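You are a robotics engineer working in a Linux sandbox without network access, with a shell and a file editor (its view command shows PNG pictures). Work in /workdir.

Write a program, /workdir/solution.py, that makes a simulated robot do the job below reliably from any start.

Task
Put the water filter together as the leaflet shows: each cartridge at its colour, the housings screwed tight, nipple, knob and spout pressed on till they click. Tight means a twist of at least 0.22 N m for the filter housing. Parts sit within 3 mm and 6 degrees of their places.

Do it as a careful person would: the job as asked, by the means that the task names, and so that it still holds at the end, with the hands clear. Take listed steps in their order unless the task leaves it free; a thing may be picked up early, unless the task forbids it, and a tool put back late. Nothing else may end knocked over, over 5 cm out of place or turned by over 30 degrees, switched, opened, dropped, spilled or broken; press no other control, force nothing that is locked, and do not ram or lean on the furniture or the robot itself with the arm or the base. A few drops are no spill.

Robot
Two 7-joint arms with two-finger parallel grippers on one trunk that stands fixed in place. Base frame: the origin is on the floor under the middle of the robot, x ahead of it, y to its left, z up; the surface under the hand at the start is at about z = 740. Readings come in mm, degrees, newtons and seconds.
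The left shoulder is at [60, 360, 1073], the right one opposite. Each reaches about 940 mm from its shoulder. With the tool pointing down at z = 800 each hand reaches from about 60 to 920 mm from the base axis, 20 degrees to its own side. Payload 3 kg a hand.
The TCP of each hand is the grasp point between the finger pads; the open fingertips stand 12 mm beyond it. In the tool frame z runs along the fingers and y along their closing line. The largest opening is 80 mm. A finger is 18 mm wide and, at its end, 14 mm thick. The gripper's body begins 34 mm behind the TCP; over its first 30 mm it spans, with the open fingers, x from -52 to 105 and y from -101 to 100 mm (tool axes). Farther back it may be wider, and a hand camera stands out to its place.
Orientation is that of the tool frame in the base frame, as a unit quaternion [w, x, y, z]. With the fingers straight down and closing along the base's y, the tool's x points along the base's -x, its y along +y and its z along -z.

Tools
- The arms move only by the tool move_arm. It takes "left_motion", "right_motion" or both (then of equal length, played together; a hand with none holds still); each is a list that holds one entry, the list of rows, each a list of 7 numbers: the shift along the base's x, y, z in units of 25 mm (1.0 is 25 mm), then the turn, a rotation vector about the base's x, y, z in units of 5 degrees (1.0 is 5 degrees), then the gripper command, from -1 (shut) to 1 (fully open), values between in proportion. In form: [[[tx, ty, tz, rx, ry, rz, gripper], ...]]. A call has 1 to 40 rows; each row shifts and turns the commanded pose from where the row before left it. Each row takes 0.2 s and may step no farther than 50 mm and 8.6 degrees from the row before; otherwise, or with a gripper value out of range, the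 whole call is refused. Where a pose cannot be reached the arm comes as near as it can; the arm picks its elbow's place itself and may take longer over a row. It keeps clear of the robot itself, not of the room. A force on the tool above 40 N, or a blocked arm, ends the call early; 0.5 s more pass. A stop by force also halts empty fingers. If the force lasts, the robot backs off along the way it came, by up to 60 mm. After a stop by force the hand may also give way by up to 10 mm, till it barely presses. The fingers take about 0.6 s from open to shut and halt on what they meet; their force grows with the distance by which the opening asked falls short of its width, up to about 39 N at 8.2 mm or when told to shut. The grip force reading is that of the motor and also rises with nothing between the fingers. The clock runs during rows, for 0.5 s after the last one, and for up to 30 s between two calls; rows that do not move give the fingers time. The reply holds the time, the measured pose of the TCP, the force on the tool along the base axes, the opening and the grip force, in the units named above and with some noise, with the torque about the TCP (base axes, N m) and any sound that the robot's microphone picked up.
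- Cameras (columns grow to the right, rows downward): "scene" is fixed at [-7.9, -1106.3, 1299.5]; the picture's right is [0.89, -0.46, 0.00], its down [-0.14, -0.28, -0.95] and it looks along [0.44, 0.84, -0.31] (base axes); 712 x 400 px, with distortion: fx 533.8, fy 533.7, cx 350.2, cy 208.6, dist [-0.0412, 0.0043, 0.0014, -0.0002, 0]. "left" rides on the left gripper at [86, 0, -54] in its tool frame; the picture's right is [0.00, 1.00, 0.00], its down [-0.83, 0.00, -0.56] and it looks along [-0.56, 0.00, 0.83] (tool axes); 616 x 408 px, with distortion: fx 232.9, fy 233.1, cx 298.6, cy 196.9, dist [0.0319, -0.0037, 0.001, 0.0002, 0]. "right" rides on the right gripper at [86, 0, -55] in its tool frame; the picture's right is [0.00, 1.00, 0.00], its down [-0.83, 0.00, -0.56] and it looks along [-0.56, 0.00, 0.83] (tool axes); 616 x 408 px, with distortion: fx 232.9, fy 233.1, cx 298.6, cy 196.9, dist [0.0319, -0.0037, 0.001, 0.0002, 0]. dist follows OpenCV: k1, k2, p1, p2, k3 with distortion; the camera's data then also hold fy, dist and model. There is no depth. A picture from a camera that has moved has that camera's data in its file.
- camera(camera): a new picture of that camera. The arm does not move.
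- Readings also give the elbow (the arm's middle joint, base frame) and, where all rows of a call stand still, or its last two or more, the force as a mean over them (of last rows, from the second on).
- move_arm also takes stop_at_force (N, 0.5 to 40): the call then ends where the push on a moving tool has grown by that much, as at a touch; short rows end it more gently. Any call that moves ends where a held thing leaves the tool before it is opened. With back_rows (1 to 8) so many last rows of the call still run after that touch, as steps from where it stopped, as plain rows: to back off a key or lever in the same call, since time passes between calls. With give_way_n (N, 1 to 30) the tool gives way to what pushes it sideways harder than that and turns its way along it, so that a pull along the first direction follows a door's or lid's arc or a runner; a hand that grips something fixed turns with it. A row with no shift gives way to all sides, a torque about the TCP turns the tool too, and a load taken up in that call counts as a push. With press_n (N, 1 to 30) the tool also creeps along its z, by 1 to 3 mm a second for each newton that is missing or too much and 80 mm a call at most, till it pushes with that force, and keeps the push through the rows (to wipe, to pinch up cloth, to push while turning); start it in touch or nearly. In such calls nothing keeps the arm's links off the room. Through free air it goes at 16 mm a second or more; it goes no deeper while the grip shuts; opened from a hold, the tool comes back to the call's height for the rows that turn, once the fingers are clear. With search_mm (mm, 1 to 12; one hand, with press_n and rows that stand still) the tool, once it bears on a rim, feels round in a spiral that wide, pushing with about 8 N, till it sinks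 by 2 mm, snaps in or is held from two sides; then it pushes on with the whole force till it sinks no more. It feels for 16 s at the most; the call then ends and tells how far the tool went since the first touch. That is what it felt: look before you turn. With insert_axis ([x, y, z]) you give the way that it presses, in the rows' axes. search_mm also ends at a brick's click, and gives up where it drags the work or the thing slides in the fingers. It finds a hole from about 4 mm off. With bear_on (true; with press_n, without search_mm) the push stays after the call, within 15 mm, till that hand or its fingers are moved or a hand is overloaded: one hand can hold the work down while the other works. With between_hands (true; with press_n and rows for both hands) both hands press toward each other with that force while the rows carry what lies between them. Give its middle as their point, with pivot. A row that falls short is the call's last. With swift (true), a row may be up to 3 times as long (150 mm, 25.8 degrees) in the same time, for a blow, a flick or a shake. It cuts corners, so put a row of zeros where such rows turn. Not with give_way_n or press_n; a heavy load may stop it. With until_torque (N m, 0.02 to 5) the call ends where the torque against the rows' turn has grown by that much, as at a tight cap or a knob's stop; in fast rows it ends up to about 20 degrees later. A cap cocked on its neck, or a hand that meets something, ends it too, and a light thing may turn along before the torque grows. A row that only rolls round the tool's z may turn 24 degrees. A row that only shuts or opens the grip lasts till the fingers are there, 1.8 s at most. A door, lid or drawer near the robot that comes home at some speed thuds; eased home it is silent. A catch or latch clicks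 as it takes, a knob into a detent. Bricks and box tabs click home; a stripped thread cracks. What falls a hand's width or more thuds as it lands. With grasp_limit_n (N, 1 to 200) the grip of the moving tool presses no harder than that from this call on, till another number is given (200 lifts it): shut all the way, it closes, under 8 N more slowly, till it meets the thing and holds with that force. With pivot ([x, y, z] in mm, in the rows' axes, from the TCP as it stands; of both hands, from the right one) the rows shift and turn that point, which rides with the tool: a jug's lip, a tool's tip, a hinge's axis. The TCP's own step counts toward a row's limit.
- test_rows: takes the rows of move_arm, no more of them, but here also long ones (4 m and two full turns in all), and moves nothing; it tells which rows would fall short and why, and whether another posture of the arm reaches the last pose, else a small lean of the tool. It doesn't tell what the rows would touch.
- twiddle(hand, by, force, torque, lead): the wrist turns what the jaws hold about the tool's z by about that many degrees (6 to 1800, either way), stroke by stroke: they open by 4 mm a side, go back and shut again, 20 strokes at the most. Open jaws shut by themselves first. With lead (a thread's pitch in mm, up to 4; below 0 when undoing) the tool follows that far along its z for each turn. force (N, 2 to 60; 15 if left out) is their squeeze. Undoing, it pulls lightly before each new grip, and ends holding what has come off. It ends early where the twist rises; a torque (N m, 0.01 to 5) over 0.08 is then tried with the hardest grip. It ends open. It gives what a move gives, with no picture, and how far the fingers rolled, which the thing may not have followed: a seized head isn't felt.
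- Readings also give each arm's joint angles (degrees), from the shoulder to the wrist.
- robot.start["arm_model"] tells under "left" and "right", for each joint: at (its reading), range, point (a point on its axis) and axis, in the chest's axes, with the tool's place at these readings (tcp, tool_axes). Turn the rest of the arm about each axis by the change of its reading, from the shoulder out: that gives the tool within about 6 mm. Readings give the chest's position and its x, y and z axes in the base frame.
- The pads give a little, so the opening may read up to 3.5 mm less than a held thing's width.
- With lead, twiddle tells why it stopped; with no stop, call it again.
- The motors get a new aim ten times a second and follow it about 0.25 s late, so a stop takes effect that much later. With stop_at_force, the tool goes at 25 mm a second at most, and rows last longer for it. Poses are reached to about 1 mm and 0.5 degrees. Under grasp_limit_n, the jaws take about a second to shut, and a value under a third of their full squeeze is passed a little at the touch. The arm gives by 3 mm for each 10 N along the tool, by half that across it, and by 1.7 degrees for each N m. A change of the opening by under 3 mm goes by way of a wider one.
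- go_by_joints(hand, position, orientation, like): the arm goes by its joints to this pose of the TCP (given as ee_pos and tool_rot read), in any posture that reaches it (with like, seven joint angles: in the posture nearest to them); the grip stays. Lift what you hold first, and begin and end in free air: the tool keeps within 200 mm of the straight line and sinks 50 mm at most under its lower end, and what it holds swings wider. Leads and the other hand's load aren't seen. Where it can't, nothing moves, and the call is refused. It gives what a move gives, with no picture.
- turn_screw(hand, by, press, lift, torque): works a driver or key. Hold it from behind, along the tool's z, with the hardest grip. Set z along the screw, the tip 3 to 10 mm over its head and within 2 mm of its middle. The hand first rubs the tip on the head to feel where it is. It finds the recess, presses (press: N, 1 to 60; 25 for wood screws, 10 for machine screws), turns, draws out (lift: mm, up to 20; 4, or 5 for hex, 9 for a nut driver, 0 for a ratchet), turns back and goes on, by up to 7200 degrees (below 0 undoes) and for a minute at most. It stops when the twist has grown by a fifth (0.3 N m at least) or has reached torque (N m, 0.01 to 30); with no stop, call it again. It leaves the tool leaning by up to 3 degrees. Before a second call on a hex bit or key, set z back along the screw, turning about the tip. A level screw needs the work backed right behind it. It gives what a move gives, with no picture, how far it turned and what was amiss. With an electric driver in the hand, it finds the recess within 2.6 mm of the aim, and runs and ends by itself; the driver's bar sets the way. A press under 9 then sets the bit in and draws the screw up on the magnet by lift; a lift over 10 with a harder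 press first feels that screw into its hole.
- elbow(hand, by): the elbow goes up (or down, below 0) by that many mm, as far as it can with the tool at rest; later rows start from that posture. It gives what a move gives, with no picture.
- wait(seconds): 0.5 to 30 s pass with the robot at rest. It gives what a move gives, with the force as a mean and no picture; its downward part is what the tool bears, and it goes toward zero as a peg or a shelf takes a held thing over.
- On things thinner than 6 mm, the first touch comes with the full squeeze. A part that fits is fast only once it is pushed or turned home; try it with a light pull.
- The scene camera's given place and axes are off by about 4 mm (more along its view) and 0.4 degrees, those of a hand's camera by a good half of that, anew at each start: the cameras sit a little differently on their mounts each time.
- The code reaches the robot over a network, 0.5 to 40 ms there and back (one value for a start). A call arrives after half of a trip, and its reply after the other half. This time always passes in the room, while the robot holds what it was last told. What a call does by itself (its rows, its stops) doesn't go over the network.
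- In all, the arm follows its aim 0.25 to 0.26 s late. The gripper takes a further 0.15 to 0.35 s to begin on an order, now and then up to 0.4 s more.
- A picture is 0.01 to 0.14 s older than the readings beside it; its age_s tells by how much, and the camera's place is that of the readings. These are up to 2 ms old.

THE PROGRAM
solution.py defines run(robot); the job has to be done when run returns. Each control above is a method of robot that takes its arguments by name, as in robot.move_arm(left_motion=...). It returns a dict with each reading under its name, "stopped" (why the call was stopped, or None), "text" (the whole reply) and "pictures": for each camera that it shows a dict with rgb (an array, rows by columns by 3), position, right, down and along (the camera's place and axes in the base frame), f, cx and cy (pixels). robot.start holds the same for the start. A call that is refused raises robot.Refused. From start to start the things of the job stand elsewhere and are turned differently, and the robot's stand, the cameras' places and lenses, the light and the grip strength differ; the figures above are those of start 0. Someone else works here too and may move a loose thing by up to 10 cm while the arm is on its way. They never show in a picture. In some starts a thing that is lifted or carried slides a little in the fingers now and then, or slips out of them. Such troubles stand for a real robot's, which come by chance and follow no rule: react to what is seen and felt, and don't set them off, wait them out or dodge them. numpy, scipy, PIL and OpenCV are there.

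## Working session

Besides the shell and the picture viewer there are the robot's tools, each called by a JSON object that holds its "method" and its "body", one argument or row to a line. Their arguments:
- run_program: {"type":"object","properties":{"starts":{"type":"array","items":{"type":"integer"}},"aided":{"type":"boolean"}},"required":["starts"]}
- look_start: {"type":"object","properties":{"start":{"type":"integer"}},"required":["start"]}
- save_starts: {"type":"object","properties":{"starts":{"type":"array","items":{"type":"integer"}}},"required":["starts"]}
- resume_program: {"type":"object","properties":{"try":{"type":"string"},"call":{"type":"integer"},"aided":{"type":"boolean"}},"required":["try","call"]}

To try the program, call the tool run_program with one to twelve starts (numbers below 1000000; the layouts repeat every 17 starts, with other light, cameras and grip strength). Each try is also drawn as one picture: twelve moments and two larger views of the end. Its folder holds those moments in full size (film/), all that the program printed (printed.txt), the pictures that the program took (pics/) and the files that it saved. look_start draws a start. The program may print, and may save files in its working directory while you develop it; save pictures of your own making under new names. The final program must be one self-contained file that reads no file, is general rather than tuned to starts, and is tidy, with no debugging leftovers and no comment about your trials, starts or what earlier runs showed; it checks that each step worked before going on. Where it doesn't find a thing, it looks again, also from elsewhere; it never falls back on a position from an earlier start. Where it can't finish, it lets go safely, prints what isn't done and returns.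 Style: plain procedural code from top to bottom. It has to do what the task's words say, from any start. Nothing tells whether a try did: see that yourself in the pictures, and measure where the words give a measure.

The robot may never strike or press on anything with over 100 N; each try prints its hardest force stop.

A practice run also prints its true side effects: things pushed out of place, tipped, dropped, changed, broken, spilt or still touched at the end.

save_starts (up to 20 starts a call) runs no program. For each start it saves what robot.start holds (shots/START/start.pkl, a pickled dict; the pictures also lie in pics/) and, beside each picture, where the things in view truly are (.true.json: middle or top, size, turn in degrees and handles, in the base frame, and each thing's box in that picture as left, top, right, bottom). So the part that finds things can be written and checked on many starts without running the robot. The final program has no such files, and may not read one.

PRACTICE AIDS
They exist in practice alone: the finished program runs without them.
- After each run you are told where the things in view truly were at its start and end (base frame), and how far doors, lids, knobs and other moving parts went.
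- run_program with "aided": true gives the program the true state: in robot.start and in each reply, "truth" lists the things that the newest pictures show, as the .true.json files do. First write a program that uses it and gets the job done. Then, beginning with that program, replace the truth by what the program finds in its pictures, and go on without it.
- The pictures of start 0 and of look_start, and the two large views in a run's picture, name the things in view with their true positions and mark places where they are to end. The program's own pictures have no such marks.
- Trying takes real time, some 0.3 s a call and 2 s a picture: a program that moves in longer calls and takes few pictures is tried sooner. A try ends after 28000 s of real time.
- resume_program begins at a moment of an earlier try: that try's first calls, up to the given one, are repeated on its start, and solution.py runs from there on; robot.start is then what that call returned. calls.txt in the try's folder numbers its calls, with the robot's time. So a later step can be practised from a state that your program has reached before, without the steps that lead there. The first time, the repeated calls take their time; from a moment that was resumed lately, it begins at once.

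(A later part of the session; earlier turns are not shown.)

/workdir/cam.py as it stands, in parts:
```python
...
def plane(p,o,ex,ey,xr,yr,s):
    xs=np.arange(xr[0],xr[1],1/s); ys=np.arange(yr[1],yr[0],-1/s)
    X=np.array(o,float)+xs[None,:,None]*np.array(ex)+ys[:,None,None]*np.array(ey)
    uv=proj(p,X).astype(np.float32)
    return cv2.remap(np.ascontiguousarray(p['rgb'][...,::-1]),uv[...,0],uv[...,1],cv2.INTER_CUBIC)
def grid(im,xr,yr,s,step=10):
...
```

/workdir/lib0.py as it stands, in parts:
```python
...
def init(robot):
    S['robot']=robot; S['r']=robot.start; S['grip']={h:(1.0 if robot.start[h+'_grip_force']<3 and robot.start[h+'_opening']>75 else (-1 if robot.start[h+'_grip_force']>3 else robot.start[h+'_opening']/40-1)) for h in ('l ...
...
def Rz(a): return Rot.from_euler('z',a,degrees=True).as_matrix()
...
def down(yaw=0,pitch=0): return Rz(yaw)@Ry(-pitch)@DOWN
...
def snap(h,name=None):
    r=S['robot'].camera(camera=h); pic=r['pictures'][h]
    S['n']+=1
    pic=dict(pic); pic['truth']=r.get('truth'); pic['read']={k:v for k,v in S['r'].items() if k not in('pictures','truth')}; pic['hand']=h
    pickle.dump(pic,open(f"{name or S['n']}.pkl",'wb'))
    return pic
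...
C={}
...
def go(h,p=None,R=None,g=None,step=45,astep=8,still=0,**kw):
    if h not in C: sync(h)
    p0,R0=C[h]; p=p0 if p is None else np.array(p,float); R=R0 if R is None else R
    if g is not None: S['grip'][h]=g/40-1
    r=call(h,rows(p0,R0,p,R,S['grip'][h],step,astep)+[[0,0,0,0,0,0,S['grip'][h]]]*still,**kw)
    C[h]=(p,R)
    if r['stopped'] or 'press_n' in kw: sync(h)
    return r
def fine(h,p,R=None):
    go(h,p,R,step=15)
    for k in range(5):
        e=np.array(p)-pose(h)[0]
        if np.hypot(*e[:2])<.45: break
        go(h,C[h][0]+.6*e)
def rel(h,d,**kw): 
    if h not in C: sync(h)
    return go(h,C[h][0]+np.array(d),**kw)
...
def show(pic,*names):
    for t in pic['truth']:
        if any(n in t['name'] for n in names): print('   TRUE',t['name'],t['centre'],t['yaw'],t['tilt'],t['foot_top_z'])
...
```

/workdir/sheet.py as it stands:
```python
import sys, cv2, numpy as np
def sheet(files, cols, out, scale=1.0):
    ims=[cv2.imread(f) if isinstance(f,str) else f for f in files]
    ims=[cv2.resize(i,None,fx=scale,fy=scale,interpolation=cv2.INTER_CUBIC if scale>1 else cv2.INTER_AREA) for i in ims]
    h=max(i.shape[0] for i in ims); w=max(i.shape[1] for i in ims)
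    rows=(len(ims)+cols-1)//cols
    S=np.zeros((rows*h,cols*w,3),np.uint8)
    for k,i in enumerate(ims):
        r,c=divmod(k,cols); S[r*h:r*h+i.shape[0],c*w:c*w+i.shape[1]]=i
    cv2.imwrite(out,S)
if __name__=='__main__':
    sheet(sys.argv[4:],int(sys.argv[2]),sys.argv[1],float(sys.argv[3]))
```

{"method": "resume_program", "body": {
  "try": "005_start0",
  "call": 115,
  "aided": true
}}

```text
start 0: the program ran to its end; ended at 330 s after 89 calls; force stops 0; side effects: none; picture: runs/006_start0/film.png
truly, at the start (base frame, mm): filter base middle [530.0, 54.0, 771.0], turned 75.0 degrees; sealing ring middle [500.0, 473.0, 758.0], turned -87.0 degrees; sediment cartridge middle [589.0, 289.0, 800.0], turned 31.0 degrees; sealing ring middle [504.0, 385.0, 758.0], turned -87.0 degrees; carbon cartridge middle [574.0, 499.0, 800.0], turned 18.0 degrees; sealing ring middle [508.0, 297.0, 758.0], turned -87.0 degrees; ceramic cartridge middle [679.0, 455.0, 800.0], turned -85.0 degrees; filter housing middle [712.0, -168.0, 811.0], turned -56.0 degrees; filter housing middle [711.0, -286.0, 811.0], turned 159.0 degrees; filter housing middle [655.0, -416.0, 803.0], turned -82.0 degrees; hose nipple middle [566.0, -160.0, 770.0], turned -121.0 degrees; flow knob middle [568.0, -235.0, 759.0], turned 38.0 degrees; swivel spout middle [534.0, -335.0, 838.0], turned -90.0 degrees; parts board middle [599.0, -255.0, 757.0], turned -90.0 degrees; parts board middle [589.0, 389.0, 753.0], turned -87.0 degrees; leaflet middle [886.0, -2.0, 873.0], turned -86.0 degrees
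truly, at the end (base frame, mm): filter base middle [530.0, 54.0, 771.0], turned 74.0 degrees; sealing ring middle [528.0, 144.0, 774.0], turned -123.0 degrees; sediment cartridge middle [482.0, -24.0, 838.0], turned 15.0 degrees; sealing ring middle [506.0, 61.0, 774.0], turned -105.0 degrees; carbon cartridge middle [506.0, 61.0, 838.0], turned 3.0 degrees; sealing ring middle [481.0, -24.0, 774.0], turned -105.0 degrees; ceramic cartridge middle [529.0, 144.0, 838.0], turned -102.0 degrees; filter housing middle [482.0, -23.0, 840.0], turned 7.0 degrees; filter housing middle [505.0, 61.0, 842.0], turned 142.0 degrees; filter housing middle [655.0, -416.0, 803.0], turned -82.0 degrees; hose nipple middle [566.0, -160.0, 770.0], turned -121.0 degrees; flow knob middle [568.0, -235.0, 759.0], turned 38.0 degrees; swivel spout middle [534.0, -335.0, 838.0], turned -90.0 degrees; parts board middle [589.0, 390.0, 753.0], turned -88.0 degrees; parts board middle [599.0, -255.0, 757.0], turned -90.0 degrees; leaflet middle [886.0, -2.0, 873.0], turned -86.0 degrees
316.1 r p[506.3, 61.0, 896.6] yaw-117.0 F[0.2, 0.3, 0.0] M[-0.02, 0.02, 0.01] o70.5 gf0.1  
t316.8 r p[506.3, 61.0, 896.7] yaw-117.0 F[0.2, -0.8, 1.2] M[0.01, 0.02, -0.01] o70.5 gf0.0  right hand out of reach, approached as far as the arm can: row 1 (row 1: joint 7 at its end (1 is at the shoulder); short by 0.0 mm and 20.0 degrees)
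t318.9 r p[505.4, 61.5, 896.9] yaw-116.9 F[-2.9, 1.7, -0.2] M[0.16, 0.22, -0.01] o53.3 gf39.0  
t319.6 r p[505.4, 61.5, 896.9] yaw-116.9 F[-2.4, 0.0, -0.8] M[0.12, 0.22, -0.03] o53.3 gf39.0  right hand out of reach, approached as far as the arm can: row 1 (row 1: joint 7 at its end (1 is at the shoulder); short by 0.0 mm and 10.0 degrees)
   TRUE filter base [530.0, 54.0, 771.0] 74.0 0 [740.0, 802.0]
   TRUE filter housing [482.0, -23.0, 840.0] 7.0 0 [777.0, 903.0]
   TRUE filter housing [505.0, 61.0, 842.0] 142.0 0 [779.0, 905.0]
   TRUE filter housing [655.0, -416.0, 803.0] -82.0 0 [740.0, 866.0]
t320.7 r p[506.3, 61.0, 896.6] yaw-116.9 F[0.2, 0.4, 0.0] M[0.0, 0.0, 0.03] o70.4 gf0.1  
t321.4 r p[506.2, 61.1, 896.5] yaw-116.9 F[0.2, 0.3, 0.1] M[0.02, -0.01, 0.0] o70.4 gf0.1  right hand out of reach, approached as far as the arm can: row 1 (row 1: joint 7 at its end (1 is at the shoulder); short by 0.0 mm and 20.0 degrees)
t323.1 r p[505.7, 61.6, 896.7] yaw-116.8 F[-2.1, 1.2, -0.7] M[0.0, -0.03, -0.05] o53.9 gf38.9  
t323.8 r p[505.7, 61.6, 896.7] yaw-116.8 F[-2.6, 0.9, 0.5] M[-0.02, -0.05, -0.03] o53.9 gf38.9  right hand out of reach, approached as far as the arm can: row 1 (row 1: joint 7 at its end (1 is at the shoulder); short by 0.0 mm and 10.0 degrees)
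   TRUE filter base [530.0, 54.0, 771.0] 74.0 0 [740.0, 802.0]
   TRUE filter housing [482.0, -23.0, 840.0] 7.0 0 [777.0, 903.0]
   TRUE filter housing [505.0, 61.0, 842.0] 142.0 0 [779.0, 905.0]
   TRUE filter housing [655.0, -416.0, 803.0] -82.0 0 [740.0, 866.0]
t324.9 r p[506.5, 61.1, 896.7] yaw-116.8 F[-0.5, 0.4, -0.1] M[-0.04, 0.01, -0.01] o70.3 gf0.1  
t325.6 r p[506.5, 61.1, 896.8] yaw-116.8 F[-0.2, 0.0, 0.0] M[0.02, 0.03, 0.01] o70.3 gf0.1  right hand out of reach, approached as far as the arm can: row 1 (row 1: joint 7 at its end (1 is at the shoulder); short by 0.0 mm and 20.0 degrees)
t327.3 r p[505.7, 61.4, 896.8] yaw-116.7 F[-3.7, 0.3, 1.6] M[-0.03, -0.1, -0.02] o53.7 gf39.0  
t328.5 r p[506.6, 61.0, 897.0] yaw-116.7 F[-0.1, 0.4, 0.8] M[-0.01, 0.04, 0.0] o79.6 gf0.2  
t329.6 r p[505.6, 60.8, 995.7] yaw-116.7 F[-0.1, -0.3, 0.4] M[0.01, 0.02, 0.01] o79.6 gf0.1
```

```bash
cd /workdir; d=$(ls -d runs/* | tail -1); echo $d; grep -v "gf0.[0-9]  $" $d/printed.txt | grep -v "housing \[\(711\|655\)" | cut -c1-420
```

```text
runs/006_start0
t142.4 l p[529.3, 144.9, 871.0] yaw-14.7 F[0.0, 0.0, 0.3] M[0.01, 0.02, -0.01] o34.4 gf38.3 STOP the left tool went since the first touch: [-0.4, -2.7, -16.0] | stopped in row 4 (left hand): it sank and bears again, or is held from two sides; the commanded pose is now the measured one
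{'stopped': 'stopped in row 4 (left hand): it sank and bears again, or is held from two sides; the commanded pose is now the measured one', 'time': 142.4, "left joints allow a turn about the tool's z of": [260.0, -110.0], 'the left tool went since the first touch': [-0.4, -2.7, -16.0], 'chest position': [-0.0, 0.0, 1073.1], 'chest axes': [[1.0, 0.0, 0.0], [0.0, 1.0, 0.0], [0.0, 0.0, 1.0]], 'stopped in row 4 (left han
   TRUE filter base [530.0, 54.0, 771.0] 75.0 0 [740.0, 802.0]
   TRUE ceramic cartridge [528.0, 145.0, 839.0] -102.0 0 [786.0, 891.0]
HOUSING 0
t154.9 r p[711.4, -168.6, 868.5] yaw0.1 F[0.6, 0.4, 0.3] M[-0.02, -0.02, 0.02] o52.8 gf39.4  
t156.2 r p[712.7, -169.6, 1046.6] yaw-0.0 F[-0.3, -0.2, -1.8] M[0.05, 0.04, -0.01] o52.8 gf39.2  
   TRUE filter housing [713.0, -170.0, 989.0] -56.0 0 [926.0, 1052.0]
t158.7 r p[482.6, -24.3, 1040.7] yaw75.0 F[0.9, -0.5, -0.5] M[0.01, 0.04, -0.01] o52.8 gf39.4  
t159.6 r p[482.5, -23.5, 1020.8] yaw74.9 F[0.1, 0.5, -1.1] M[0.01, -0.02, 0.01] o52.8 gf39.4  
t160.4 r p[482.5, -23.7, 1020.8] yaw74.9 F[0.0, -0.7, -1.5] M[0.0, -0.04, -0.01] o52.8 gf39.1  
t161.1 r p[483.3, -22.7, 1020.3] yaw74.9 F[0.2, 0.1, -1.8] M[0.02, -0.01, 0.03] o52.8 gf39.6  
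t161.8 r p[483.3, -22.8, 1019.9] yaw74.9 F[0.9, -0.1, -0.4] M[0.0, -0.02, -0.02] o52.8 gf39.3  
t162.5 r p[483.2, -22.8, 1019.9] yaw74.9 F[0.5, -0.1, -0.8] M[-0.01, -0.01, -0.02] o52.8 gf39.4  
t163.2 r p[483.3, -22.8, 1020.0] yaw74.9 F[0.5, 0.3, -1.2] M[0.01, 0.01, -0.02] o52.8 gf39.3  
t167.9 r p[482.2, -23.9, 915.0] yaw74.9 F[0.6, -0.5, -1.1] M[-0.03, 0.01, -0.01] o52.8 gf39.1  
t168.7 r p[482.8, -24.2, 912.5] yaw74.9 F[0.7, 0.2, -0.7] M[0.01, -0.01, 0.0] o52.8 gf38.6  
t169.4 r p[483.1, -23.1, 913.4] yaw74.9 F[0.2, -0.4, -0.7] M[0.02, 0.01, 0.0] o52.8 gf38.9  
t171.0 r p[482.8, -23.8, 903.7] yaw74.8 F[-2.1, -4.0, 1.8] M[-0.04, -0.01, 0.03] o52.8 gf39.2 STOP stopped in row 5 (right hand): the force on the tool changed by as much as was asked; the commanded pose now lies on the row's line, as far along as the tool got
   TRUE filter base [530.0, 54.0, 771.0] 75.0 0 [740.0, 802.0]
   TRUE filter housing [483.0, -23.0, 846.0] 19.0 0 [783.0, 909.0]
t231.4 r p[482.3, -23.8, 898.1] yaw120.9 F[-0.2, 0.0, -0.1] M[0.0, 0.01, 0.0] o67.3 gf0.0 STOP fingers rolled: 709.0 | strokes: 7 | stopped: the twist at the wrist rose to the torque asked for
   TRUE filter base [530.0, 54.0, 771.0] 75.0 0 [740.0, 802.0]
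   TRUE filter housing [482.0, -23.0, 840.0] 7.0 0 [777.0, 903.0]
t243.7 r p[482.1, -24.0, 897.9] yaw119.7 F[-0.6, -0.3, 0.7] M[-0.01, -0.01, -0.01] o68.5 gf0.0 STOP fingers rolled: 0.0 | strokes: 2 | stopped: the twist at the wrist rose to the torque asked for
   TRUE filter base [530.0, 54.0, 771.0] 75.0 0 [740.0, 802.0]
   TRUE filter housing [482.0, -23.0, 840.0] 7.0 0 [777.0, 903.0]
t256.2 r p[481.9, -24.1, 897.9] yaw119.2 F[0.6, 0.9, 0.1] M[-0.01, 0.02, 0.0] o68.5 gf0.0 STOP fingers rolled: 0.0 | strokes: 2 | stopped: the twist at the wrist rose to the torque asked for
   TRUE filter base [530.0, 54.0, 771.0] 75.0 0 [740.0, 802.0]
   TRUE filter housing [482.0, -24.0, 840.0] 8.0 0 [777.0, 903.0]
HOUSING 1
t269.1 r p[711.7, -286.6, 867.7] yaw0.3 F[0.9, -0.2, -0.7] M[0.01, 0.01, 0.02] o53.1 gf39.0  
t270.6 r p[710.7, -286.7, 1045.2] yaw0.3 F[0.5, -0.3, -1.1] M[0.01, 0.01, 0.01] o53.1 gf39.2  
   TRUE filter housing [482.0, -24.0, 840.0] 8.0 0 [777.0, 903.0]
   TRUE filter housing [710.0, -287.0, 988.0] 159.0 0 [925.0, 1052.0]
t273.1 r p[505.9, 60.0, 1039.0] yaw75.0 F[-0.7, 0.5, -0.8] M[-0.01, 0.01, -0.01] o53.2 gf37.7  
t274.0 r p[505.7, 58.8, 1019.1] yaw74.9 F[0.2, -0.8, -1.5] M[-0.02, -0.02, 0.01] o53.2 gf38.0  
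t274.8 r p[505.5, 61.3, 1019.9] yaw74.9 F[0.1, 0.2, -0.1] M[-0.01, 0.01, 0.03] o53.2 gf38.5  
t275.5 r p[505.7, 61.2, 1020.0] yaw74.9 F[0.1, -0.1, -0.9] M[0.0, 0.01, 0.05] o53.2 gf38.1  
t276.2 r p[505.7, 61.2, 1020.0] yaw74.9 F[0.2, 1.3, -0.9] M[0.01, -0.01, 0.03] o53.2 gf38.5  
t276.9 r p[505.3, 60.2, 1019.7] yaw74.9 F[0.7, 0.7, -1.1] M[-0.03, 0.02, -0.05] o53.2 gf38.1  
t277.6 r p[504.9, 61.4, 1020.1] yaw74.9 F[-0.4, 0.4, 0.5] M[-0.04, -0.01, 0.01] o53.2 gf38.2  
t282.3 r p[504.4, 60.2, 915.0] yaw74.9 F[-0.3, 0.0, -0.3] M[0.02, 0.01, -0.02] o53.2 gf38.0  
t283.1 r p[505.1, 59.8, 913.3] yaw74.9 F[0.7, -0.2, -0.9] M[0.0, 0.01, 0.01] o53.2 gf38.4  
t283.8 r p[505.0, 59.8, 913.3] yaw74.9 F[-0.1, 0.1, 0.3] M[0.01, -0.01, -0.01] o53.2 gf38.4  
t284.5 r p[505.5, 60.7, 912.8] yaw74.9 F[-0.5, -0.4, 0.3] M[0.03, -0.03, 0.03] o53.2 gf38.5  
t285.8 r p[505.2, 61.1, 906.4] yaw74.9 F[-0.4, -0.5, 1.0] M[-0.02, 0.03, 0.02] o53.2 gf37.7 STOP stopped in row 4 (right hand): the force on the tool changed by as much as was asked; the commanded pose now lies on the row's line, as far along as the tool got
   TRUE filter base [530.0, 54.0, 771.0] 74.0 0 [740.0, 802.0]
   TRUE filter housing [482.0, -23.0, 840.0] 7.0 0 [777.0, 903.0]
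   TRUE filter housing [505.0, 61.0, 846.0] -127.0 0 [783.0, 909.0]
t288.1 r p[505.8, 60.7, 905.8] yaw-14.9 F[-3.5, -4.3, 5.4] M[-0.01, 0.07, 0.04] o53.2 gf38.7  
   TRUE filter base [530.0, 54.0, 771.0] 74.0 0 [740.0, 802.0]
   TRUE filter housing [482.0, -23.0, 840.0] 7.0 0 [777.0, 903.0]
   TRUE filter housing [505.0, 61.0, 845.0] 143.0 0 [782.0, 908.0]
t294.2 r p[506.2, 60.4, 903.6] yaw165.1 F[-1.5, -3.0, 0.3] M[-0.29, 0.15, 0.01] o53.1 gf39.1  
t298.4 r p[503.8, 61.1, 902.1] yaw-14.8 F[-5.0, -3.7, 3.6] M[0.03, -0.04, -0.02] o53.1 gf38.9  
   TRUE filter base [530.0, 54.0, 771.0] 74.0 0 [740.0, 802.0]
   TRUE filter housing [482.0, -23.0, 840.0] 7.0 0 [777.0, 903.0]
   TRUE filter housing [505.0, 61.0, 844.0] -37.0 0 [781.0, 907.0]
t303.9 r p[506.7, 60.3, 900.4] yaw165.1 F[0.4, -0.6, 0.5] M[0.02, -0.01, 0.03] o53.4 gf39.0  
t308.0 r p[503.7, 61.2, 898.6] yaw-15.2 F[-9.0, -2.7, 6.2] M[0.02, -0.03, 0.04] o53.4 gf39.1  
   TRUE filter base [530.0, 54.0, 771.0] 74.0 0 [740.0, 802.0]
   TRUE filter housing [482.0, -23.0, 840.0] 7.0 0 [777.0, 903.0]
   TRUE filter housing [505.0, 61.0, 842.0] 143.0 0 [779.0, 905.0]
t312.6 r p[506.1, 60.9, 896.7] yaw-117.0 F[0.4, 0.1, 0.5] M[-0.01, 0.01, -0.01] o70.0 gf0.1  right hand out of reach, approached as far as the arm can: row 6 (row 6: joint 7 at its end (1 is at the shoulder); short by 0.0 mm and 18.0 degrees)
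t314.2 r p[505.4, 61.4, 896.7] yaw-117.0 F[-2.6, 1.5, 1.3] M[-0.05, -0.04, 0.0] o53.4 gf39.2  
t314.9 r p[505.4, 61.4, 896.7] yaw-117.0 F[-3.3, 0.9, 0.3] M[-0.03, -0.02, -0.03] o53.4 gf39.5  right hand out of reach, approached as far as the arm can: row 1 (row 1: joint 7 at its end (1 is at the shoulder); short by 0.0 mm and 10.0 degrees)
   TRUE filter base [530.0, 54.0, 771.0] 74.0 0 [740.0, 802.0]
   TRUE filter housing [482.0, -23.0, 840.0] 7.0 0 [777.0, 903.0]
   TRUE filter housing [505.0, 61.0, 842.0] 142.0 0 [779.0, 905.0]
t316.8 r p[506.3, 61.0, 896.7] yaw-117.0 F[0.2, -0.8, 1.2] M[0.01, 0.02, -0.01] o70.5 gf0.0  right hand out of reach, approached as far as the arm can: row 1 (row 1: joint 7 at its end (1 is at the shoulder); short by 0.0 mm and 20.0 degrees)
t318.9 r p[505.4, 61.5, 896.9] yaw-116.9 F[-2.9, 1.7, -0.2] M[0.16, 0.22, -0.01] o53.3 gf39.0  
t319.6 r p[505.4, 61.5, 896.9] yaw-116.9 F[-2.4, 0.0, -0.8] M[0.12, 0.22, -0.03] o53.3 gf39.0  right hand out of reach, approached as far as the arm can: row 1 (row 1: joint 7 at its end (1 is at the shoulder); short by 0.0 mm and 10.0 degrees)
   TRUE filter base [530.0, 54.0, 771.0] 74.0 0 [740.0, 802.0]
   TRUE filter housing [482.0, -23.0, 840.0] 7.0 0 [777.0, 903.0]
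   TRUE filter housing [505.0, 61.0, 842.0] 142.0 0 [779.0, 905.0]
t321.4 r p[506.2, 61.1, 896.5] yaw-116.9 F[0.2, 0.3, 0.1] M[0.02, -0.01, 0.0] o70.4 gf0.1  right hand out of reach, approached as far as the arm can: row 1 (row 1: joint 7 at its end (1 is at the shoulder); short by 0.0 mm and 20.0 degrees)
t323.1 r p[505.7, 61.6, 896.7] yaw-116.8 F[-2.1, 1.2, -0.7] M[0.0, -0.03, -0.05] o53.9 gf38.9  
t323.8 r p[505.7, 61.6, 896.7] yaw-116.8 F[-2.6, 0.9, 0.5] M[-0.02, -0.05, -0.03] o53.9 gf38.9  right hand out of reach, approached as far as the arm can: row 1 (row 1: joint 7 at its end (1 is at the shoulder); short by 0.0 mm and 10.0 degrees)
   TRUE filter base [530.0, 54.0, 771.0] 74.0 0 [740.0, 802.0]
   TRUE filter housing [482.0, -23.0, 840.0] 7.0 0 [777.0, 903.0]
   TRUE filter housing [505.0, 61.0, 842.0] 142.0 0 [779.0, 905.0]
t325.6 r p[506.5, 61.1, 896.8] yaw-116.8 F[-0.2, 0.0, 0.0] M[0.02, 0.03, 0.01] o70.3 gf0.1  right hand out of reach, approached as far as the arm can: row 1 (row 1: joint 7 at its end (1 is at the shoulder); short by 0.0 mm and 20.0 degrees)
t327.3 r p[505.7, 61.4, 896.8] yaw-116.7 F[-3.7, 0.3, 1.6] M[-0.03, -0.1, -0.02] o53.7 gf39.0  
```

```bash
cd /workdir; grep -n " 308.0" runs/006_start0/calls.txt; head -2 runs/006_start0/calls.txt
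cat lib0.py > solution.py; cat >> solution.py <<'E'
import time
def run(robot):
    init(robot)
    B=lambda x,y,z: np.array([529.8,54.1,0])+Rz(74.4)@np.array([x,y,z])
    h='right'; t0=time.time()
    go(h,g=64); go(h,[505.3,60.8,898.5],down(150),astep=22); go(h,g=0)
    go(h,[505.3,60.8,897.3],down(-10),until_torque=.12,astep=10); show(snap(h),'housing','base')
    go(h,None,Rz(-40)@C[h][1],until_torque=.25,astep=2); show(snap(h),'housing','base')
    for i in range(8):
        r=go(h,None,Rz(-1)@C[h][1],still=3)
        if r[h+'_moment'][2]>.4: break
    show(snap(h),'housing','base')
    go(h,g=70); rel(h,[0,0,100]); print('REAL',time.time()-t0)
    for n,(x,y),dz,pitch,(bx,by) in (('knob',(568,-235),14,0,(45,-45)),('nipple',(566,-160),16.5,20,(-105,-45))):
        print(n)
        go(h,[x,y,1000],down(90,pitch),g=45); fine(h,[x,y,800]); snap(h); go(h,[x,y,748+dz],step=10,stop_at_force=8); go(h,g=0); go(h,[x,y,1000]); show(snap(h),n)
        go(h,B(bx,by,1000),down(164,pitch)); go(h,B(bx,by,795+dz),step=10,stop_at_force=8); fine(h,B(bx,by,793+dz)); show(snap(h),n,'base')
        rel(h,[0,0,-25],step=3,stop_at_force=5); show(snap(h),n,'base')
        go(h,press_n=10,search_mm=4,still=3,insert_axis=[0,0,-1]); show(snap(h),n,'base')
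        rel(h,[0,0,-25],step=2,stop_at_force=30); show(snap(h),n,'base')
        rel(h,[0,0,5],step=1,stop_at_force=5); show(snap(h),n,'base')
        go(h,g=45); rel(h,[0,0,40]); show(snap(h),n); rel(h,[0,0,180]); print('REAL',time.time()-t0)
    for y,pt,d,pi in ((90,[540,-335,880],170,20),(90,[550,-335,800],170,20),(45,[540,-335,860],200,0),(0,[540,-335,860],220,-10)):
        R=down(y,pi); a=R@np.array([-.563,0,.827]); go(h,np.array(pt)-a*d-R@np.array([86,0,-54.]),R,g=80); snap(h)
E
```

```text
183:183 308.0 s move_arm
184:184 308.0 s camera
1 1.9 s move_arm
2 3.5 s move_arm
```

```bash
cd /workdir; sed -i 's/((90,\[540,-335,880\],170,20),(90,\[550,-335,800\],170,20),/((90,[540,-335,900],220,20),(90,[540,-335,800],220,20),(90,[540,-335,880],180,20),/' solution.py
```

```text
(no output)
```

{"method": "resume_program", "body": {
  "try": "006_start0",
  "call": 183,
  "aided": true
}}

```text
start 0: the program ran to its end; ended at 424 s after 82 calls; force stops 2, the hardest at 40 N; side effects: none; picture: runs/007_start0/film.png
truly, at the start (base frame, mm): filter base middle [530.0, 54.0, 771.0], turned 75.0 degrees; sealing ring middle [500.0, 473.0, 758.0], turned -87.0 degrees; sediment cartridge middle [589.0, 289.0, 800.0], turned 31.0 degrees; sealing ring middle [504.0, 385.0, 758.0], turned -87.0 degrees; carbon cartridge middle [574.0, 499.0, 800.0], turned 18.0 degrees; sealing ring middle [508.0, 297.0, 758.0], turned -87.0 degrees; ceramic cartridge middle [679.0, 455.0, 800.0], turned -85.0 degrees; filter housing middle [712.0, -168.0, 811.0], turned -56.0 degrees; filter housing middle [711.0, -286.0, 811.0], turned 159.0 degrees; filter housing middle [655.0, -416.0, 803.0], turned -82.0 degrees; hose nipple middle [566.0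, -160.0, 770.0], turned -121.0 degrees; flow knob middle [568.0, -235.0, 759.0], turned 38.0 degrees; swivel spout middle [534.0, -335.0, 838.0], turned -90.0 degrees; parts board middle [599.0, -255.0, 757.0], turned -90.0 degrees; parts board middle [589.0, 389.0, 753.0], turned -87.0 degrees; leaflet middle [886.0, -2.0, 873.0], turned -86.0 degrees
truly, at the end (base frame, mm): filter base middle [526.0, 52.0, 771.0], turned 75.0 degrees; sealing ring middle [523.0, 142.0, 774.0], turned -123.0 degrees; sediment cartridge middle [479.0, -26.0, 838.0], turned 16.0 degrees; sealing ring middle [502.0, 59.0, 774.0], turned -104.0 degrees; carbon cartridge middle [500.0, 58.0, 838.0], turned 4.0 degrees; sealing ring middle [478.0, -26.0, 774.0], turned -105.0 degrees; ceramic cartridge middle [524.0, 143.0, 838.0], turned -102.0 degrees; filter housing middle [479.0, -26.0, 840.0], turned 8.0 degrees; filter housing middle [501.0, 59.0, 841.0], turned -63.0 degrees; filter housing middle [655.0, -416.0, 803.0], turned -82.0 degrees; hose nipple middle [542.0, -61.0, 794.0], turned -50.0 degrees; flow knob middle [573.0, -236.0, 759.0], turned 38.0 degrees; swivel spout middle [527.0, -337.0, 838.0], turned -91.0 degrees; parts board middle [596.0, -256.0, 757.0], turned -91.0 degrees; parts board middle [589.0, 390.0, 753.0], turned -88.0 degrees
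.0, -58.0, 808.0] -49.0 0 [786.0, 830.0]
t408.8 r p[542.4, -60.9, 787.4] yaw164.1 F[0.1, 0.5, 0.8] M[-0.01, -0.01, 0.01] o21.5 gf39.3 STOP the right tool went since the first touch: [-2.9, -3.2, -13.5] | heard: snap | stops so far: 2, the hardest at 40 N | stopped in row 4 (right hand): it sank and bears again, or is held from two sides; the commanded pose is now the measured one
   TRUE filter base [526.0, 52.0, 771.0] 75.0 0 [740.0, 802.0]
   TRUE hose nipple [542.0, -61.0, 794.0] -49.0 0 [772.0, 816.0]
t410.8 r p[542.5, -60.9, 787.4] yaw164.0 F[0.0, 0.0, 0.7] M[0.03, -0.06, 0.03] o21.5 gf38.8 STOP stops so far: 2, the hardest at 40 N | stopped in row 7 (right hand): the force on the tool changed by as much as was asked; the commanded pose now lies on the row's line, as far along as the tool got
   TRUE filter base [526.0, 52.0, 771.0] 75.0 0 [740.0, 802.0]
   TRUE hose nipple [542.0, -61.0, 794.0] -50.0 0 [772.0, 816.0]
t412.1 r p[542.5, -60.9, 787.4] yaw164.0 F[-0.4, 0.3, -0.3] M[0.08, -0.06, 0.0] o21.5 gf39.0 STOP stops so far: 2, the hardest at 40 N | stopped in row 4 (right hand): the force on the tool changed by as much as was asked; the commanded pose now lies on the row's line, as far along as the tool got
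   TRUE filter base [526.0, 52.0, 771.0] 75.0 0 [740.0, 802.0]
   TRUE hose nipple [542.0, -61.0, 794.0] -50.0 0 [772.0, 816.0]
t413.2 r p[542.5, -60.9, 787.4] yaw164.0 F[-0.3, -0.5, -0.6] M[0.03, 0.04, 0.01] o45.0 gf0.1  stops so far: 2, the hardest at 40 N
t413.9 r p[542.0, -61.1, 827.4] yaw164.0 F[-0.9, 0.1, -1.0] M[0.02, 0.02, -0.01] o45.0 gf0.1  stops so far: 2, the hardest at 40 N
   TRUE hose nipple [542.0, -61.0, 794.0] -50.0 0 [772.0, 816.0]
t415.3 r p[541.6, -61.0, 1006.8] yaw164.0 F[0.4, -0.1, -0.2] M[0.02, 0.04, -0.02] o45.0 gf0.1  stops so far: 2, the hardest at 40 N
REAL 139.93864917755127
t417.8 r p[540.2, -413.8, 1006.4] yaw90.1 F[0.6, 0.9, -0.2] M[-0.04, 0.03, 0.01] o79.8 gf0.1  stops so far: 2, the hardest at 40 N
t418.9 r p[541.5, -412.7, 907.3] yaw90.1 F[-0.4, 0.1, -0.3] M[-0.02, 0.02, 0.01] o79.8 gf0.1  stops so far: 2, the hardest at 40 N
t420.0 r p[540.6, -380.5, 964.5] yaw90.1 F[-0.5, -0.6, -0.1] M[-0.02, -0.06, -0.02] o79.8 gf0.0  stops so far: 2, the hardest at 40 N
t422.0 r p[522.1, -354.0, 972.0] yaw44.8 F[0.3, 0.3, -0.1] M[0.02, 0.0, 0.01] o79.8 gf0.1  stops so far: 2, the hardest at 40 N
t423.7 r p[525.9, -335.1, 993.3] yaw-0.0 F[0.6, 0.2, -0.7] M[0.06, 0.0, -0.01] o79.8 gf0.1  stops so far: 2, the hardest at 40 N
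```

```bash
cd /workdir; d=$(ls -d runs/* | tail -1); echo $d; grep -v "gf0.[0-9]  $" $d/printed.txt | grep -v "housing \[\(711\|655\|482\)" | sed 's/; the commanded pose now.*//' | cut -c1-420
```

```text
runs/007_start0
t313.5 r p[508.0, 58.7, 897.5] yaw150.1 F[-3.3, -5.3, 2.2] M[-0.18, 0.11, 0.0] o52.8 gf39.5  
t318.2 r p[502.5, 60.9, 897.0] yaw-9.6 F[-20.8, -7.3, 7.0] M[0.2, 0.07, -0.1] o53.0 gf38.8  
   TRUE filter base [530.0, 54.0, 771.0] 75.0 0 [740.0, 803.0]
   TRUE filter housing [505.0, 60.0, 841.0] -15.0 0 [778.0, 905.0]
t323.0 r p[502.9, 63.1, 895.9] yaw-49.5 F[-13.6, 0.0, 2.6] M[-0.05, -0.25, -0.05] o52.9 gf38.5  
   TRUE filter base [530.0, 54.0, 771.0] 75.0 0 [740.0, 802.0]
   TRUE filter housing [505.0, 61.0, 841.0] -55.0 0 [778.0, 904.0]
t324.3 r p[503.0, 63.2, 896.0] yaw-50.6 F[-13.3, -1.0, 2.5] M[0.0, -0.1, 0.01] o52.9 gf39.3  
t325.7 r p[503.0, 63.2, 895.9] yaw-52.0 F[-14.7, -0.8, 3.3] M[-0.02, -0.13, -0.01] o52.9 gf38.9  
t327.0 r p[503.0, 63.3, 895.9] yaw-52.6 F[-15.3, -0.9, 3.6] M[0.04, -0.15, -0.02] o52.9 gf39.4  
t328.3 r p[503.0, 63.3, 895.8] yaw-53.5 F[-14.1, -1.0, 4.0] M[0.02, -0.13, 0.0] o52.9 gf39.0  
t329.6 r p[503.2, 63.3, 895.9] yaw-54.9 F[-15.2, -0.8, 3.5] M[-0.06, -0.08, -0.06] o52.9 gf39.3  
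t330.9 r p[503.7, 63.2, 896.2] yaw-55.5 F[-13.9, 2.4, 1.5] M[0.0, -0.01, -0.02] o52.9 gf38.6  
t332.2 r p[503.8, 63.2, 896.2] yaw-56.7 F[-12.6, 3.8, 1.5] M[0.06, -0.12, -0.03] o52.9 gf38.4  
t333.6 r p[503.8, 63.3, 896.2] yaw-57.5 F[-12.9, 3.2, 0.7] M[0.01, -0.08, 0.02] o52.9 gf38.6  
   TRUE filter base [530.0, 54.0, 771.0] 75.0 0 [740.0, 803.0]
   TRUE filter housing [505.0, 60.0, 841.0] -63.0 0 [778.0, 904.0]
REAL 54.887707471847534
knob
t349.5 r p[573.0, -235.6, 760.5] yaw90.6 F[1.0, 0.5, 1.1] M[-0.09, 0.09, 0.12] o40.4 gf0.1 STOP stops so far: 1, the hardest at 40 N | stopped in row 1 (right hand): the force on the tool passed its limit at 40 N (the readings are from after the stop); the commanded pose is now the measured one
t351.2 r p[568.3, -235.7, 1001.8] yaw90.6 F[-0.1, -0.4, -0.2] M[0.0, 0.02, -0.02] o0.1 gf27.8  stops so far: 1, the hardest at 40 N
   TRUE flow knob [573.0, -236.0, 759.0] 38.0 0 [748.0, 770.0]
t354.0 r p[585.5, 85.0, 1001.0] yaw164.0 F[0.0, -0.1, -1.0] M[0.01, 0.01, -0.03] o0.1 gf28.0  stops so far: 1, the hardest at 40 N
t362.1 r p[584.1, 85.7, 808.0] yaw163.9 F[0.1, -0.1, -0.1] M[-0.04, -0.02, 0.02] o0.1 gf28.0  stops so far: 1, the hardest at 40 N
t362.8 r p[584.2, 85.6, 806.2] yaw163.9 F[0.0, 0.4, 0.1] M[-0.05, 0.0, 0.0] o0.1 gf27.5  stops so far: 1, the hardest at 40 N
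t363.5 r p[585.1, 85.2, 806.9] yaw163.8 F[-0.2, 0.3, 1.1] M[-0.02, 0.01, 0.01] o0.1 gf28.2  stops so far: 1, the hardest at 40 N
   TRUE filter base [526.0, 52.0, 771.0] 75.0 0 [740.0, 802.0]
   TRUE flow knob [573.0, -236.0, 759.0] 38.0 0 [748.0, 770.0]
t365.1 r p[586.3, 85.5, 798.4] yaw163.8 F[0.6, 0.6, -0.1] M[-0.01, 0.0, 0.02] o0.1 gf27.9 STOP stops so far: 1, the hardest at 40 N | stopped in row 5 (right hand): the force on the tool changed by as much as was asked
   TRUE filter base [526.0, 52.0, 771.0] 75.0 0 [740.0, 802.0]
   TRUE flow knob [573.0, -236.0, 759.0] 38.0 0 [748.0, 770.0]
t369.3 r p[583.4, 87.6, 798.4] yaw163.9 F[0.0, -1.2, -0.4] M[0.02, 0.01, 0.02] o5.9 gf0.0 STOP the right tool went since the first touch: [-2.8, 2.3, 0.1] | stops so far: 2, the hardest at 40 N | stopped in row 4 (right hand): the force on the tool passed its limit at 40 N (the readings are from after the stop); the commanded pose is now the measured one
   TRUE filter base [526.0, 52.0, 771.0] 75.0 0 [740.0, 802.0]
   TRUE flow knob [573.0, -236.0, 759.0] 38.0 0 [748.0, 770.0]
t371.8 r p[583.9, 88.0, 798.3] yaw163.9 F[-0.8, -1.2, 1.9] M[-0.02, 0.01, 0.01] o0.1 gf0.5 STOP stops so far: 2, the hardest at 40 N | stopped in row 10 (right hand): the force on the tool changed by as much as was asked
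   TRUE filter base [526.0, 52.0, 771.0] 75.0 0 [740.0, 802.0]
   TRUE flow knob [573.0, -236.0, 759.0] 38.0 0 [748.0, 770.0]
t373.3 r p[583.2, 87.2, 802.0] yaw163.9 F[0.3, 0.1, 0.4] M[0.03, -0.03, 0.02] o0.0 gf0.1  stops so far: 2, the hardest at 40 N
   TRUE filter base [526.0, 52.0, 771.0] 75.0 0 [740.0, 802.0]
   TRUE flow knob [573.0, -236.0, 759.0] 38.0 0 [748.0, 770.0]
t374.9 r p[583.2, 87.2, 802.0] yaw163.9 F[-0.2, 0.7, 0.3] M[-0.04, -0.01, -0.03] o45.3 gf0.1  stops so far: 2, the hardest at 40 N
t375.6 r p[583.6, 87.8, 843.2] yaw163.9 F[0.4, -0.3, -0.1] M[0.02, 0.04, 0.01] o45.3 gf0.0  stops so far: 2, the hardest at 40 N
   TRUE flow knob [573.0, -236.0, 759.0] 38.0 0 [748.0, 770.0]
t376.9 r p[584.8, 86.4, 1020.1] yaw163.9 F[-0.4, 0.6, -0.9] M[-0.01, 0.04, -0.01] o45.3 gf0.0  stops so far: 2, the hardest at 40 N
REAL 93.92374086380005
nipple
t379.7 r p[566.8, -161.9, 997.8] yaw89.7 F[0.8, -0.1, 0.0] M[-0.01, 0.02, 0.02] o45.3 gf0.0  stops so far: 2, the hardest at 40 N
t383.0 r p[566.7, -160.1, 798.0] yaw89.8 F[0.8, 0.8, 0.3] M[0.0, 0.0, 0.0] o45.3 gf0.0  stops so far: 2, the hardest at 40 N
t383.7 r p[566.4, -160.2, 799.0] yaw89.8 F[-0.8, -0.1, -0.3] M[0.0, 0.02, -0.01] o45.3 gf0.0  stops so far: 2, the hardest at 40 N
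t385.8 r p[565.4, -161.5, 763.5] yaw89.8 F[0.1, 0.6, -0.2] M[-0.02, -0.01, 0.01] o45.3 gf0.2  stops so far: 2, the hardest at 40 N
t387.4 r p[565.4, -161.5, 763.6] yaw89.8 F[0.6, -0.3, -0.3] M[-0.01, 0.04, 0.01] o21.5 gf38.9  stops so far: 2, the hardest at 40 N
t389.1 r p[566.2, -161.3, 998.1] yaw89.9 F[0.3, -0.1, -0.8] M[0.02, 0.02, 0.0] o21.5 gf38.6  stops so far: 2, the hardest at 40 N
   TRUE hose nipple [566.0, -161.0, 1005.0] -123.0 0 [983.0, 1027.0]
t391.6 r p[545.2, -60.4, 998.6] yaw163.6 F[0.3, 0.2, -0.5] M[0.0, 0.0, -0.02] o21.5 gf39.3  stops so far: 2, the hardest at 40 N
t399.7 r p[544.9, -60.2, 811.5] yaw164.0 F[-0.3, 0.4, -0.4] M[-0.02, -0.01, 0.01] o21.5 gf38.9  stops so far: 2, the hardest at 40 N
t400.5 r p[545.1, -60.1, 809.4] yaw164.0 F[0.2, 0.5, 0.5] M[0.02, 0.0, -0.02] o21.5 gf38.7  stops so far: 2, the hardest at 40 N
t401.2 r p[545.5, -59.4, 809.5] yaw164.0 F[0.0, 0.6, 0.2] M[-0.03, -0.01, 0.03] o21.5 gf39.1  stops so far: 2, the hardest at 40 N
t401.9 r p[544.4, -58.9, 809.6] yaw164.0 F[-0.2, 0.6, 0.4] M[0.0, 0.03, -0.01] o21.5 gf39.1  stops so far: 2, the hardest at 40 N
t402.6 r p[544.6, -58.9, 808.2] yaw164.0 F[0.4, 0.1, 0.0] M[-0.02, 0.0, 0.01] o21.5 gf39.2  stops so far: 2, the hardest at 40 N
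   TRUE filter base [526.0, 52.0, 771.0] 75.0 0 [740.0, 802.0]
   TRUE hose nipple [544.0, -59.0, 815.0] -49.0 0 [793.0, 837.0]
t404.1 r p[545.3, -58.0, 801.3] yaw164.0 F[0.2, -0.1, 0.8] M[0.02, 0.01, -0.04] o21.5 gf39.0 STOP stops so far: 2, the hardest at 40 N | stopped in row 5 (right hand): the force on the tool changed by as much as was asked
   TRUE filter base [526.0, 52.0, 771.0] 75.0 0 [740.0, 802.0]
   TRUE hose nipple [545.0, -58.0, 808.0] -49.0 0 [786.0, 830.0]
t408.8 r p[542.4, -60.9, 787.4] yaw164.1 F[0.1, 0.5, 0.8] M[-0.01, -0.01, 0.01] o21.5 gf39.3 STOP the right tool went since the first touch: [-2.9, -3.2, -13.5] | heard: snap | stops so far: 2, the hardest at 40 N | stopped in row 4 (right hand): it sank and bears again, or is held from two sides; the commanded pose is now the measured one
   TRUE filter base [526.0, 52.0, 771.0] 75.0 0 [740.0, 802.0]
   TRUE hose nipple [542.0, -61.0, 794.0] -49.0 0 [772.0, 816.0]
t410.8 r p[542.5, -60.9, 787.4] yaw164.0 F[0.0, 0.0, 0.7] M[0.03, -0.06, 0.03] o21.5 gf38.8 STOP stops so far: 2, the hardest at 40 N | stopped in row 7 (right hand): the force on the tool changed by as much as was asked
   TRUE filter base [526.0, 52.0, 771.0] 75.0 0 [740.0, 802.0]
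   TRUE hose nipple [542.0, -61.0, 794.0] -50.0 0 [772.0, 816.0]
t412.1 r p[542.5, -60.9, 787.4] yaw164.0 F[-0.4, 0.3, -0.3] M[0.08, -0.06, 0.0] o21.5 gf39.0 STOP stops so far: 2, the hardest at 40 N | stopped in row 4 (right hand): the force on the tool changed by as much as was asked
   TRUE filter base [526.0, 52.0, 771.0] 75.0 0 [740.0, 802.0]
   TRUE hose nipple [542.0, -61.0, 794.0] -50.0 0 [772.0, 816.0]
t413.2 r p[542.5, -60.9, 787.4] yaw164.0 F[-0.3, -0.5, -0.6] M[0.03, 0.04, 0.01] o45.0 gf0.1  stops so far: 2, the hardest at 40 N
t413.9 r p[542.0, -61.1, 827.4] yaw164.0 F[-0.9, 0.1, -1.0] M[0.02, 0.02, -0.01] o45.0 gf0.1  stops so far: 2, the hardest at 40 N
   TRUE hose nipple [542.0, -61.0, 794.0] -50.0 0 [772.0, 816.0]
t415.3 r p[541.6, -61.0, 1006.8] yaw164.0 F[0.4, -0.1, -0.2] M[0.02, 0.04, -0.02] o45.0 gf0.1  stops so far: 2, the hardest at 40 N
REAL 139.93864917755127
t417.8 r p[540.2, -413.8, 1006.4] yaw90.1 F[0.6, 0.9, -0.2] M[-0.04, 0.03, 0.01] o79.8 gf0.1  stops so far: 2, the hardest at 40 N
t418.9 r p[541.5, -412.7, 907.3] yaw90.1 F[-0.4, 0.1, -0.3] M[-0.02, 0.02, 0.01] o79.8 gf0.1  stops so far: 2, the hardest at 40 N
t420.0 r p[540.6, -380.5, 964.5] yaw90.1 F[-0.5, -0.6, -0.1] M[-0.02, -0.06, -0.02] o79.8 gf0.0  stops so far: 2, the hardest at 40 N
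t422.0 r p[522.1, -354.0, 972.0] yaw44.8 F[0.3, 0.3, -0.1] M[0.02, 0.0, 0.01] o79.8 gf0.1  stops so far: 2, the hardest at 40 N
t423.7 r p[525.9, -335.1, 993.3] yaw-0.0 F[0.6, 0.2, -0.7] M[0.06, 0.0, -0.01] o79.8 gf0.1  stops so far: 2, the hardest at 40 N
```

```bash
cd /workdir; sed -n '/t333.6/,/t351/p' runs/007_start0/printed.txt | grep -v TRUE | cut -c1-150; python3 - <<'E'
from cam import *
from sheet import sheet
import glob
L=lambda k:pickle.load(open(f'runs/007_start0/{k}.pkl','rb'))
n=len(glob.glob('runs/007_start0/*.pkl'))
for k in range(3,7): print(k,L(k)['read']['time'],[(t['name'],t['centre']) for t in L(k)['truth'] if t['name'] in('filter base','swivel spout')])
ims=[L(k)['rgb'][::-1,::-1,::-1].copy() for k in (2,4,14,19,n-1,n)]
sheet(ims,3,'v/a.png')
xr,yr,s=(-80,30),(-10,200),4.5
sheet([grid(plane(L(k),[559,-337.5,748],[1,0,0],[0,0,1],xr,yr,s),xr,yr,s) for k in (n-3,n-2,n-1)],3,'v/b.png')
E
```

```text
t333.6 r p[503.8, 63.3, 896.2] yaw-57.5 F[-12.9, 3.2, 0.7] M[0.01, -0.08, 0.02] o52.9 gf38.6  
t335.5 r p[503.1, 63.5, 895.9] yaw-57.5 F[-0.1, -0.2, 0.6] M[-0.03, 0.02, -0.01] o69.9 gf0.0  
t336.6 r p[507.2, 59.1, 995.3] yaw-58.0 F[0.3, -0.6, -0.9] M[-0.02, -0.01, 0.01] o69.9 gf0.1  
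REAL 54.887707471847534
knob
t341.0 r p[572.1, -237.0, 996.1] yaw90.2 F[-1.2, 0.0, -0.3] M[0.01, -0.02, -0.01] o45.1 gf0.0  
t344.3 r p[572.4, -235.8, 797.5] yaw90.8 F[3.7, 1.1, 3.6] M[-0.42, 0.28, 0.4] o45.1 gf0.1  
t345.0 r p[570.3, -235.2, 798.8] yaw90.8 F[4.5, 0.4, 1.6] M[-0.19, 0.29, 0.43] o45.1 gf0.0  
t345.7 r p[569.3, -235.4, 799.1] yaw90.9 F[4.7, 1.1, 0.9] M[-0.06, 0.34, 0.5] o45.1 gf0.0  
t346.4 r p[568.2, -235.4, 799.9] yaw90.8 F[4.6, 0.3, -1.3] M[0.13, 0.19, 0.38] o45.1 gf0.1  
t348.6 r p[572.9, -235.7, 760.3] yaw90.4 F[1.0, 0.8, 4.0] M[-0.2, 0.26, 0.27] o45.0 gf0.3  
t349.5 r p[573.0, -235.6, 760.5] yaw90.6 F[1.0, 0.5, 1.1] M[-0.09, 0.09, 0.12] o40.4 gf0.1 STOP stops so far: 1, the hardest at 40 N | stopped in row 
t351.2 r p[568.3, -235.7, 1001.8] yaw90.6 F[-0.1, -0.4, -0.2] M[0.0, 0.02, -0.02] o0.1 gf27.8  stops so far: 1, the hardest at 40 N
3 333.6 [('filter base', [530.0, 54.0, 771.0]), ('swivel spout', [534.0, -335.0, 838.0])]
4 346.4 [('filter base', [526.0, 52.0, 771.0]), ('swivel spout', [527.0, -337.0, 837.0])]
5 351.2 [('filter base', [526.0, 52.0, 771.0]), ('swivel spout', [527.0, -337.0, 838.0])]
6 363.5 [('filter base', [526.0, 52.0, 771.0]), ('swivel spout', [527.0, -337.0, 838.0])]
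```

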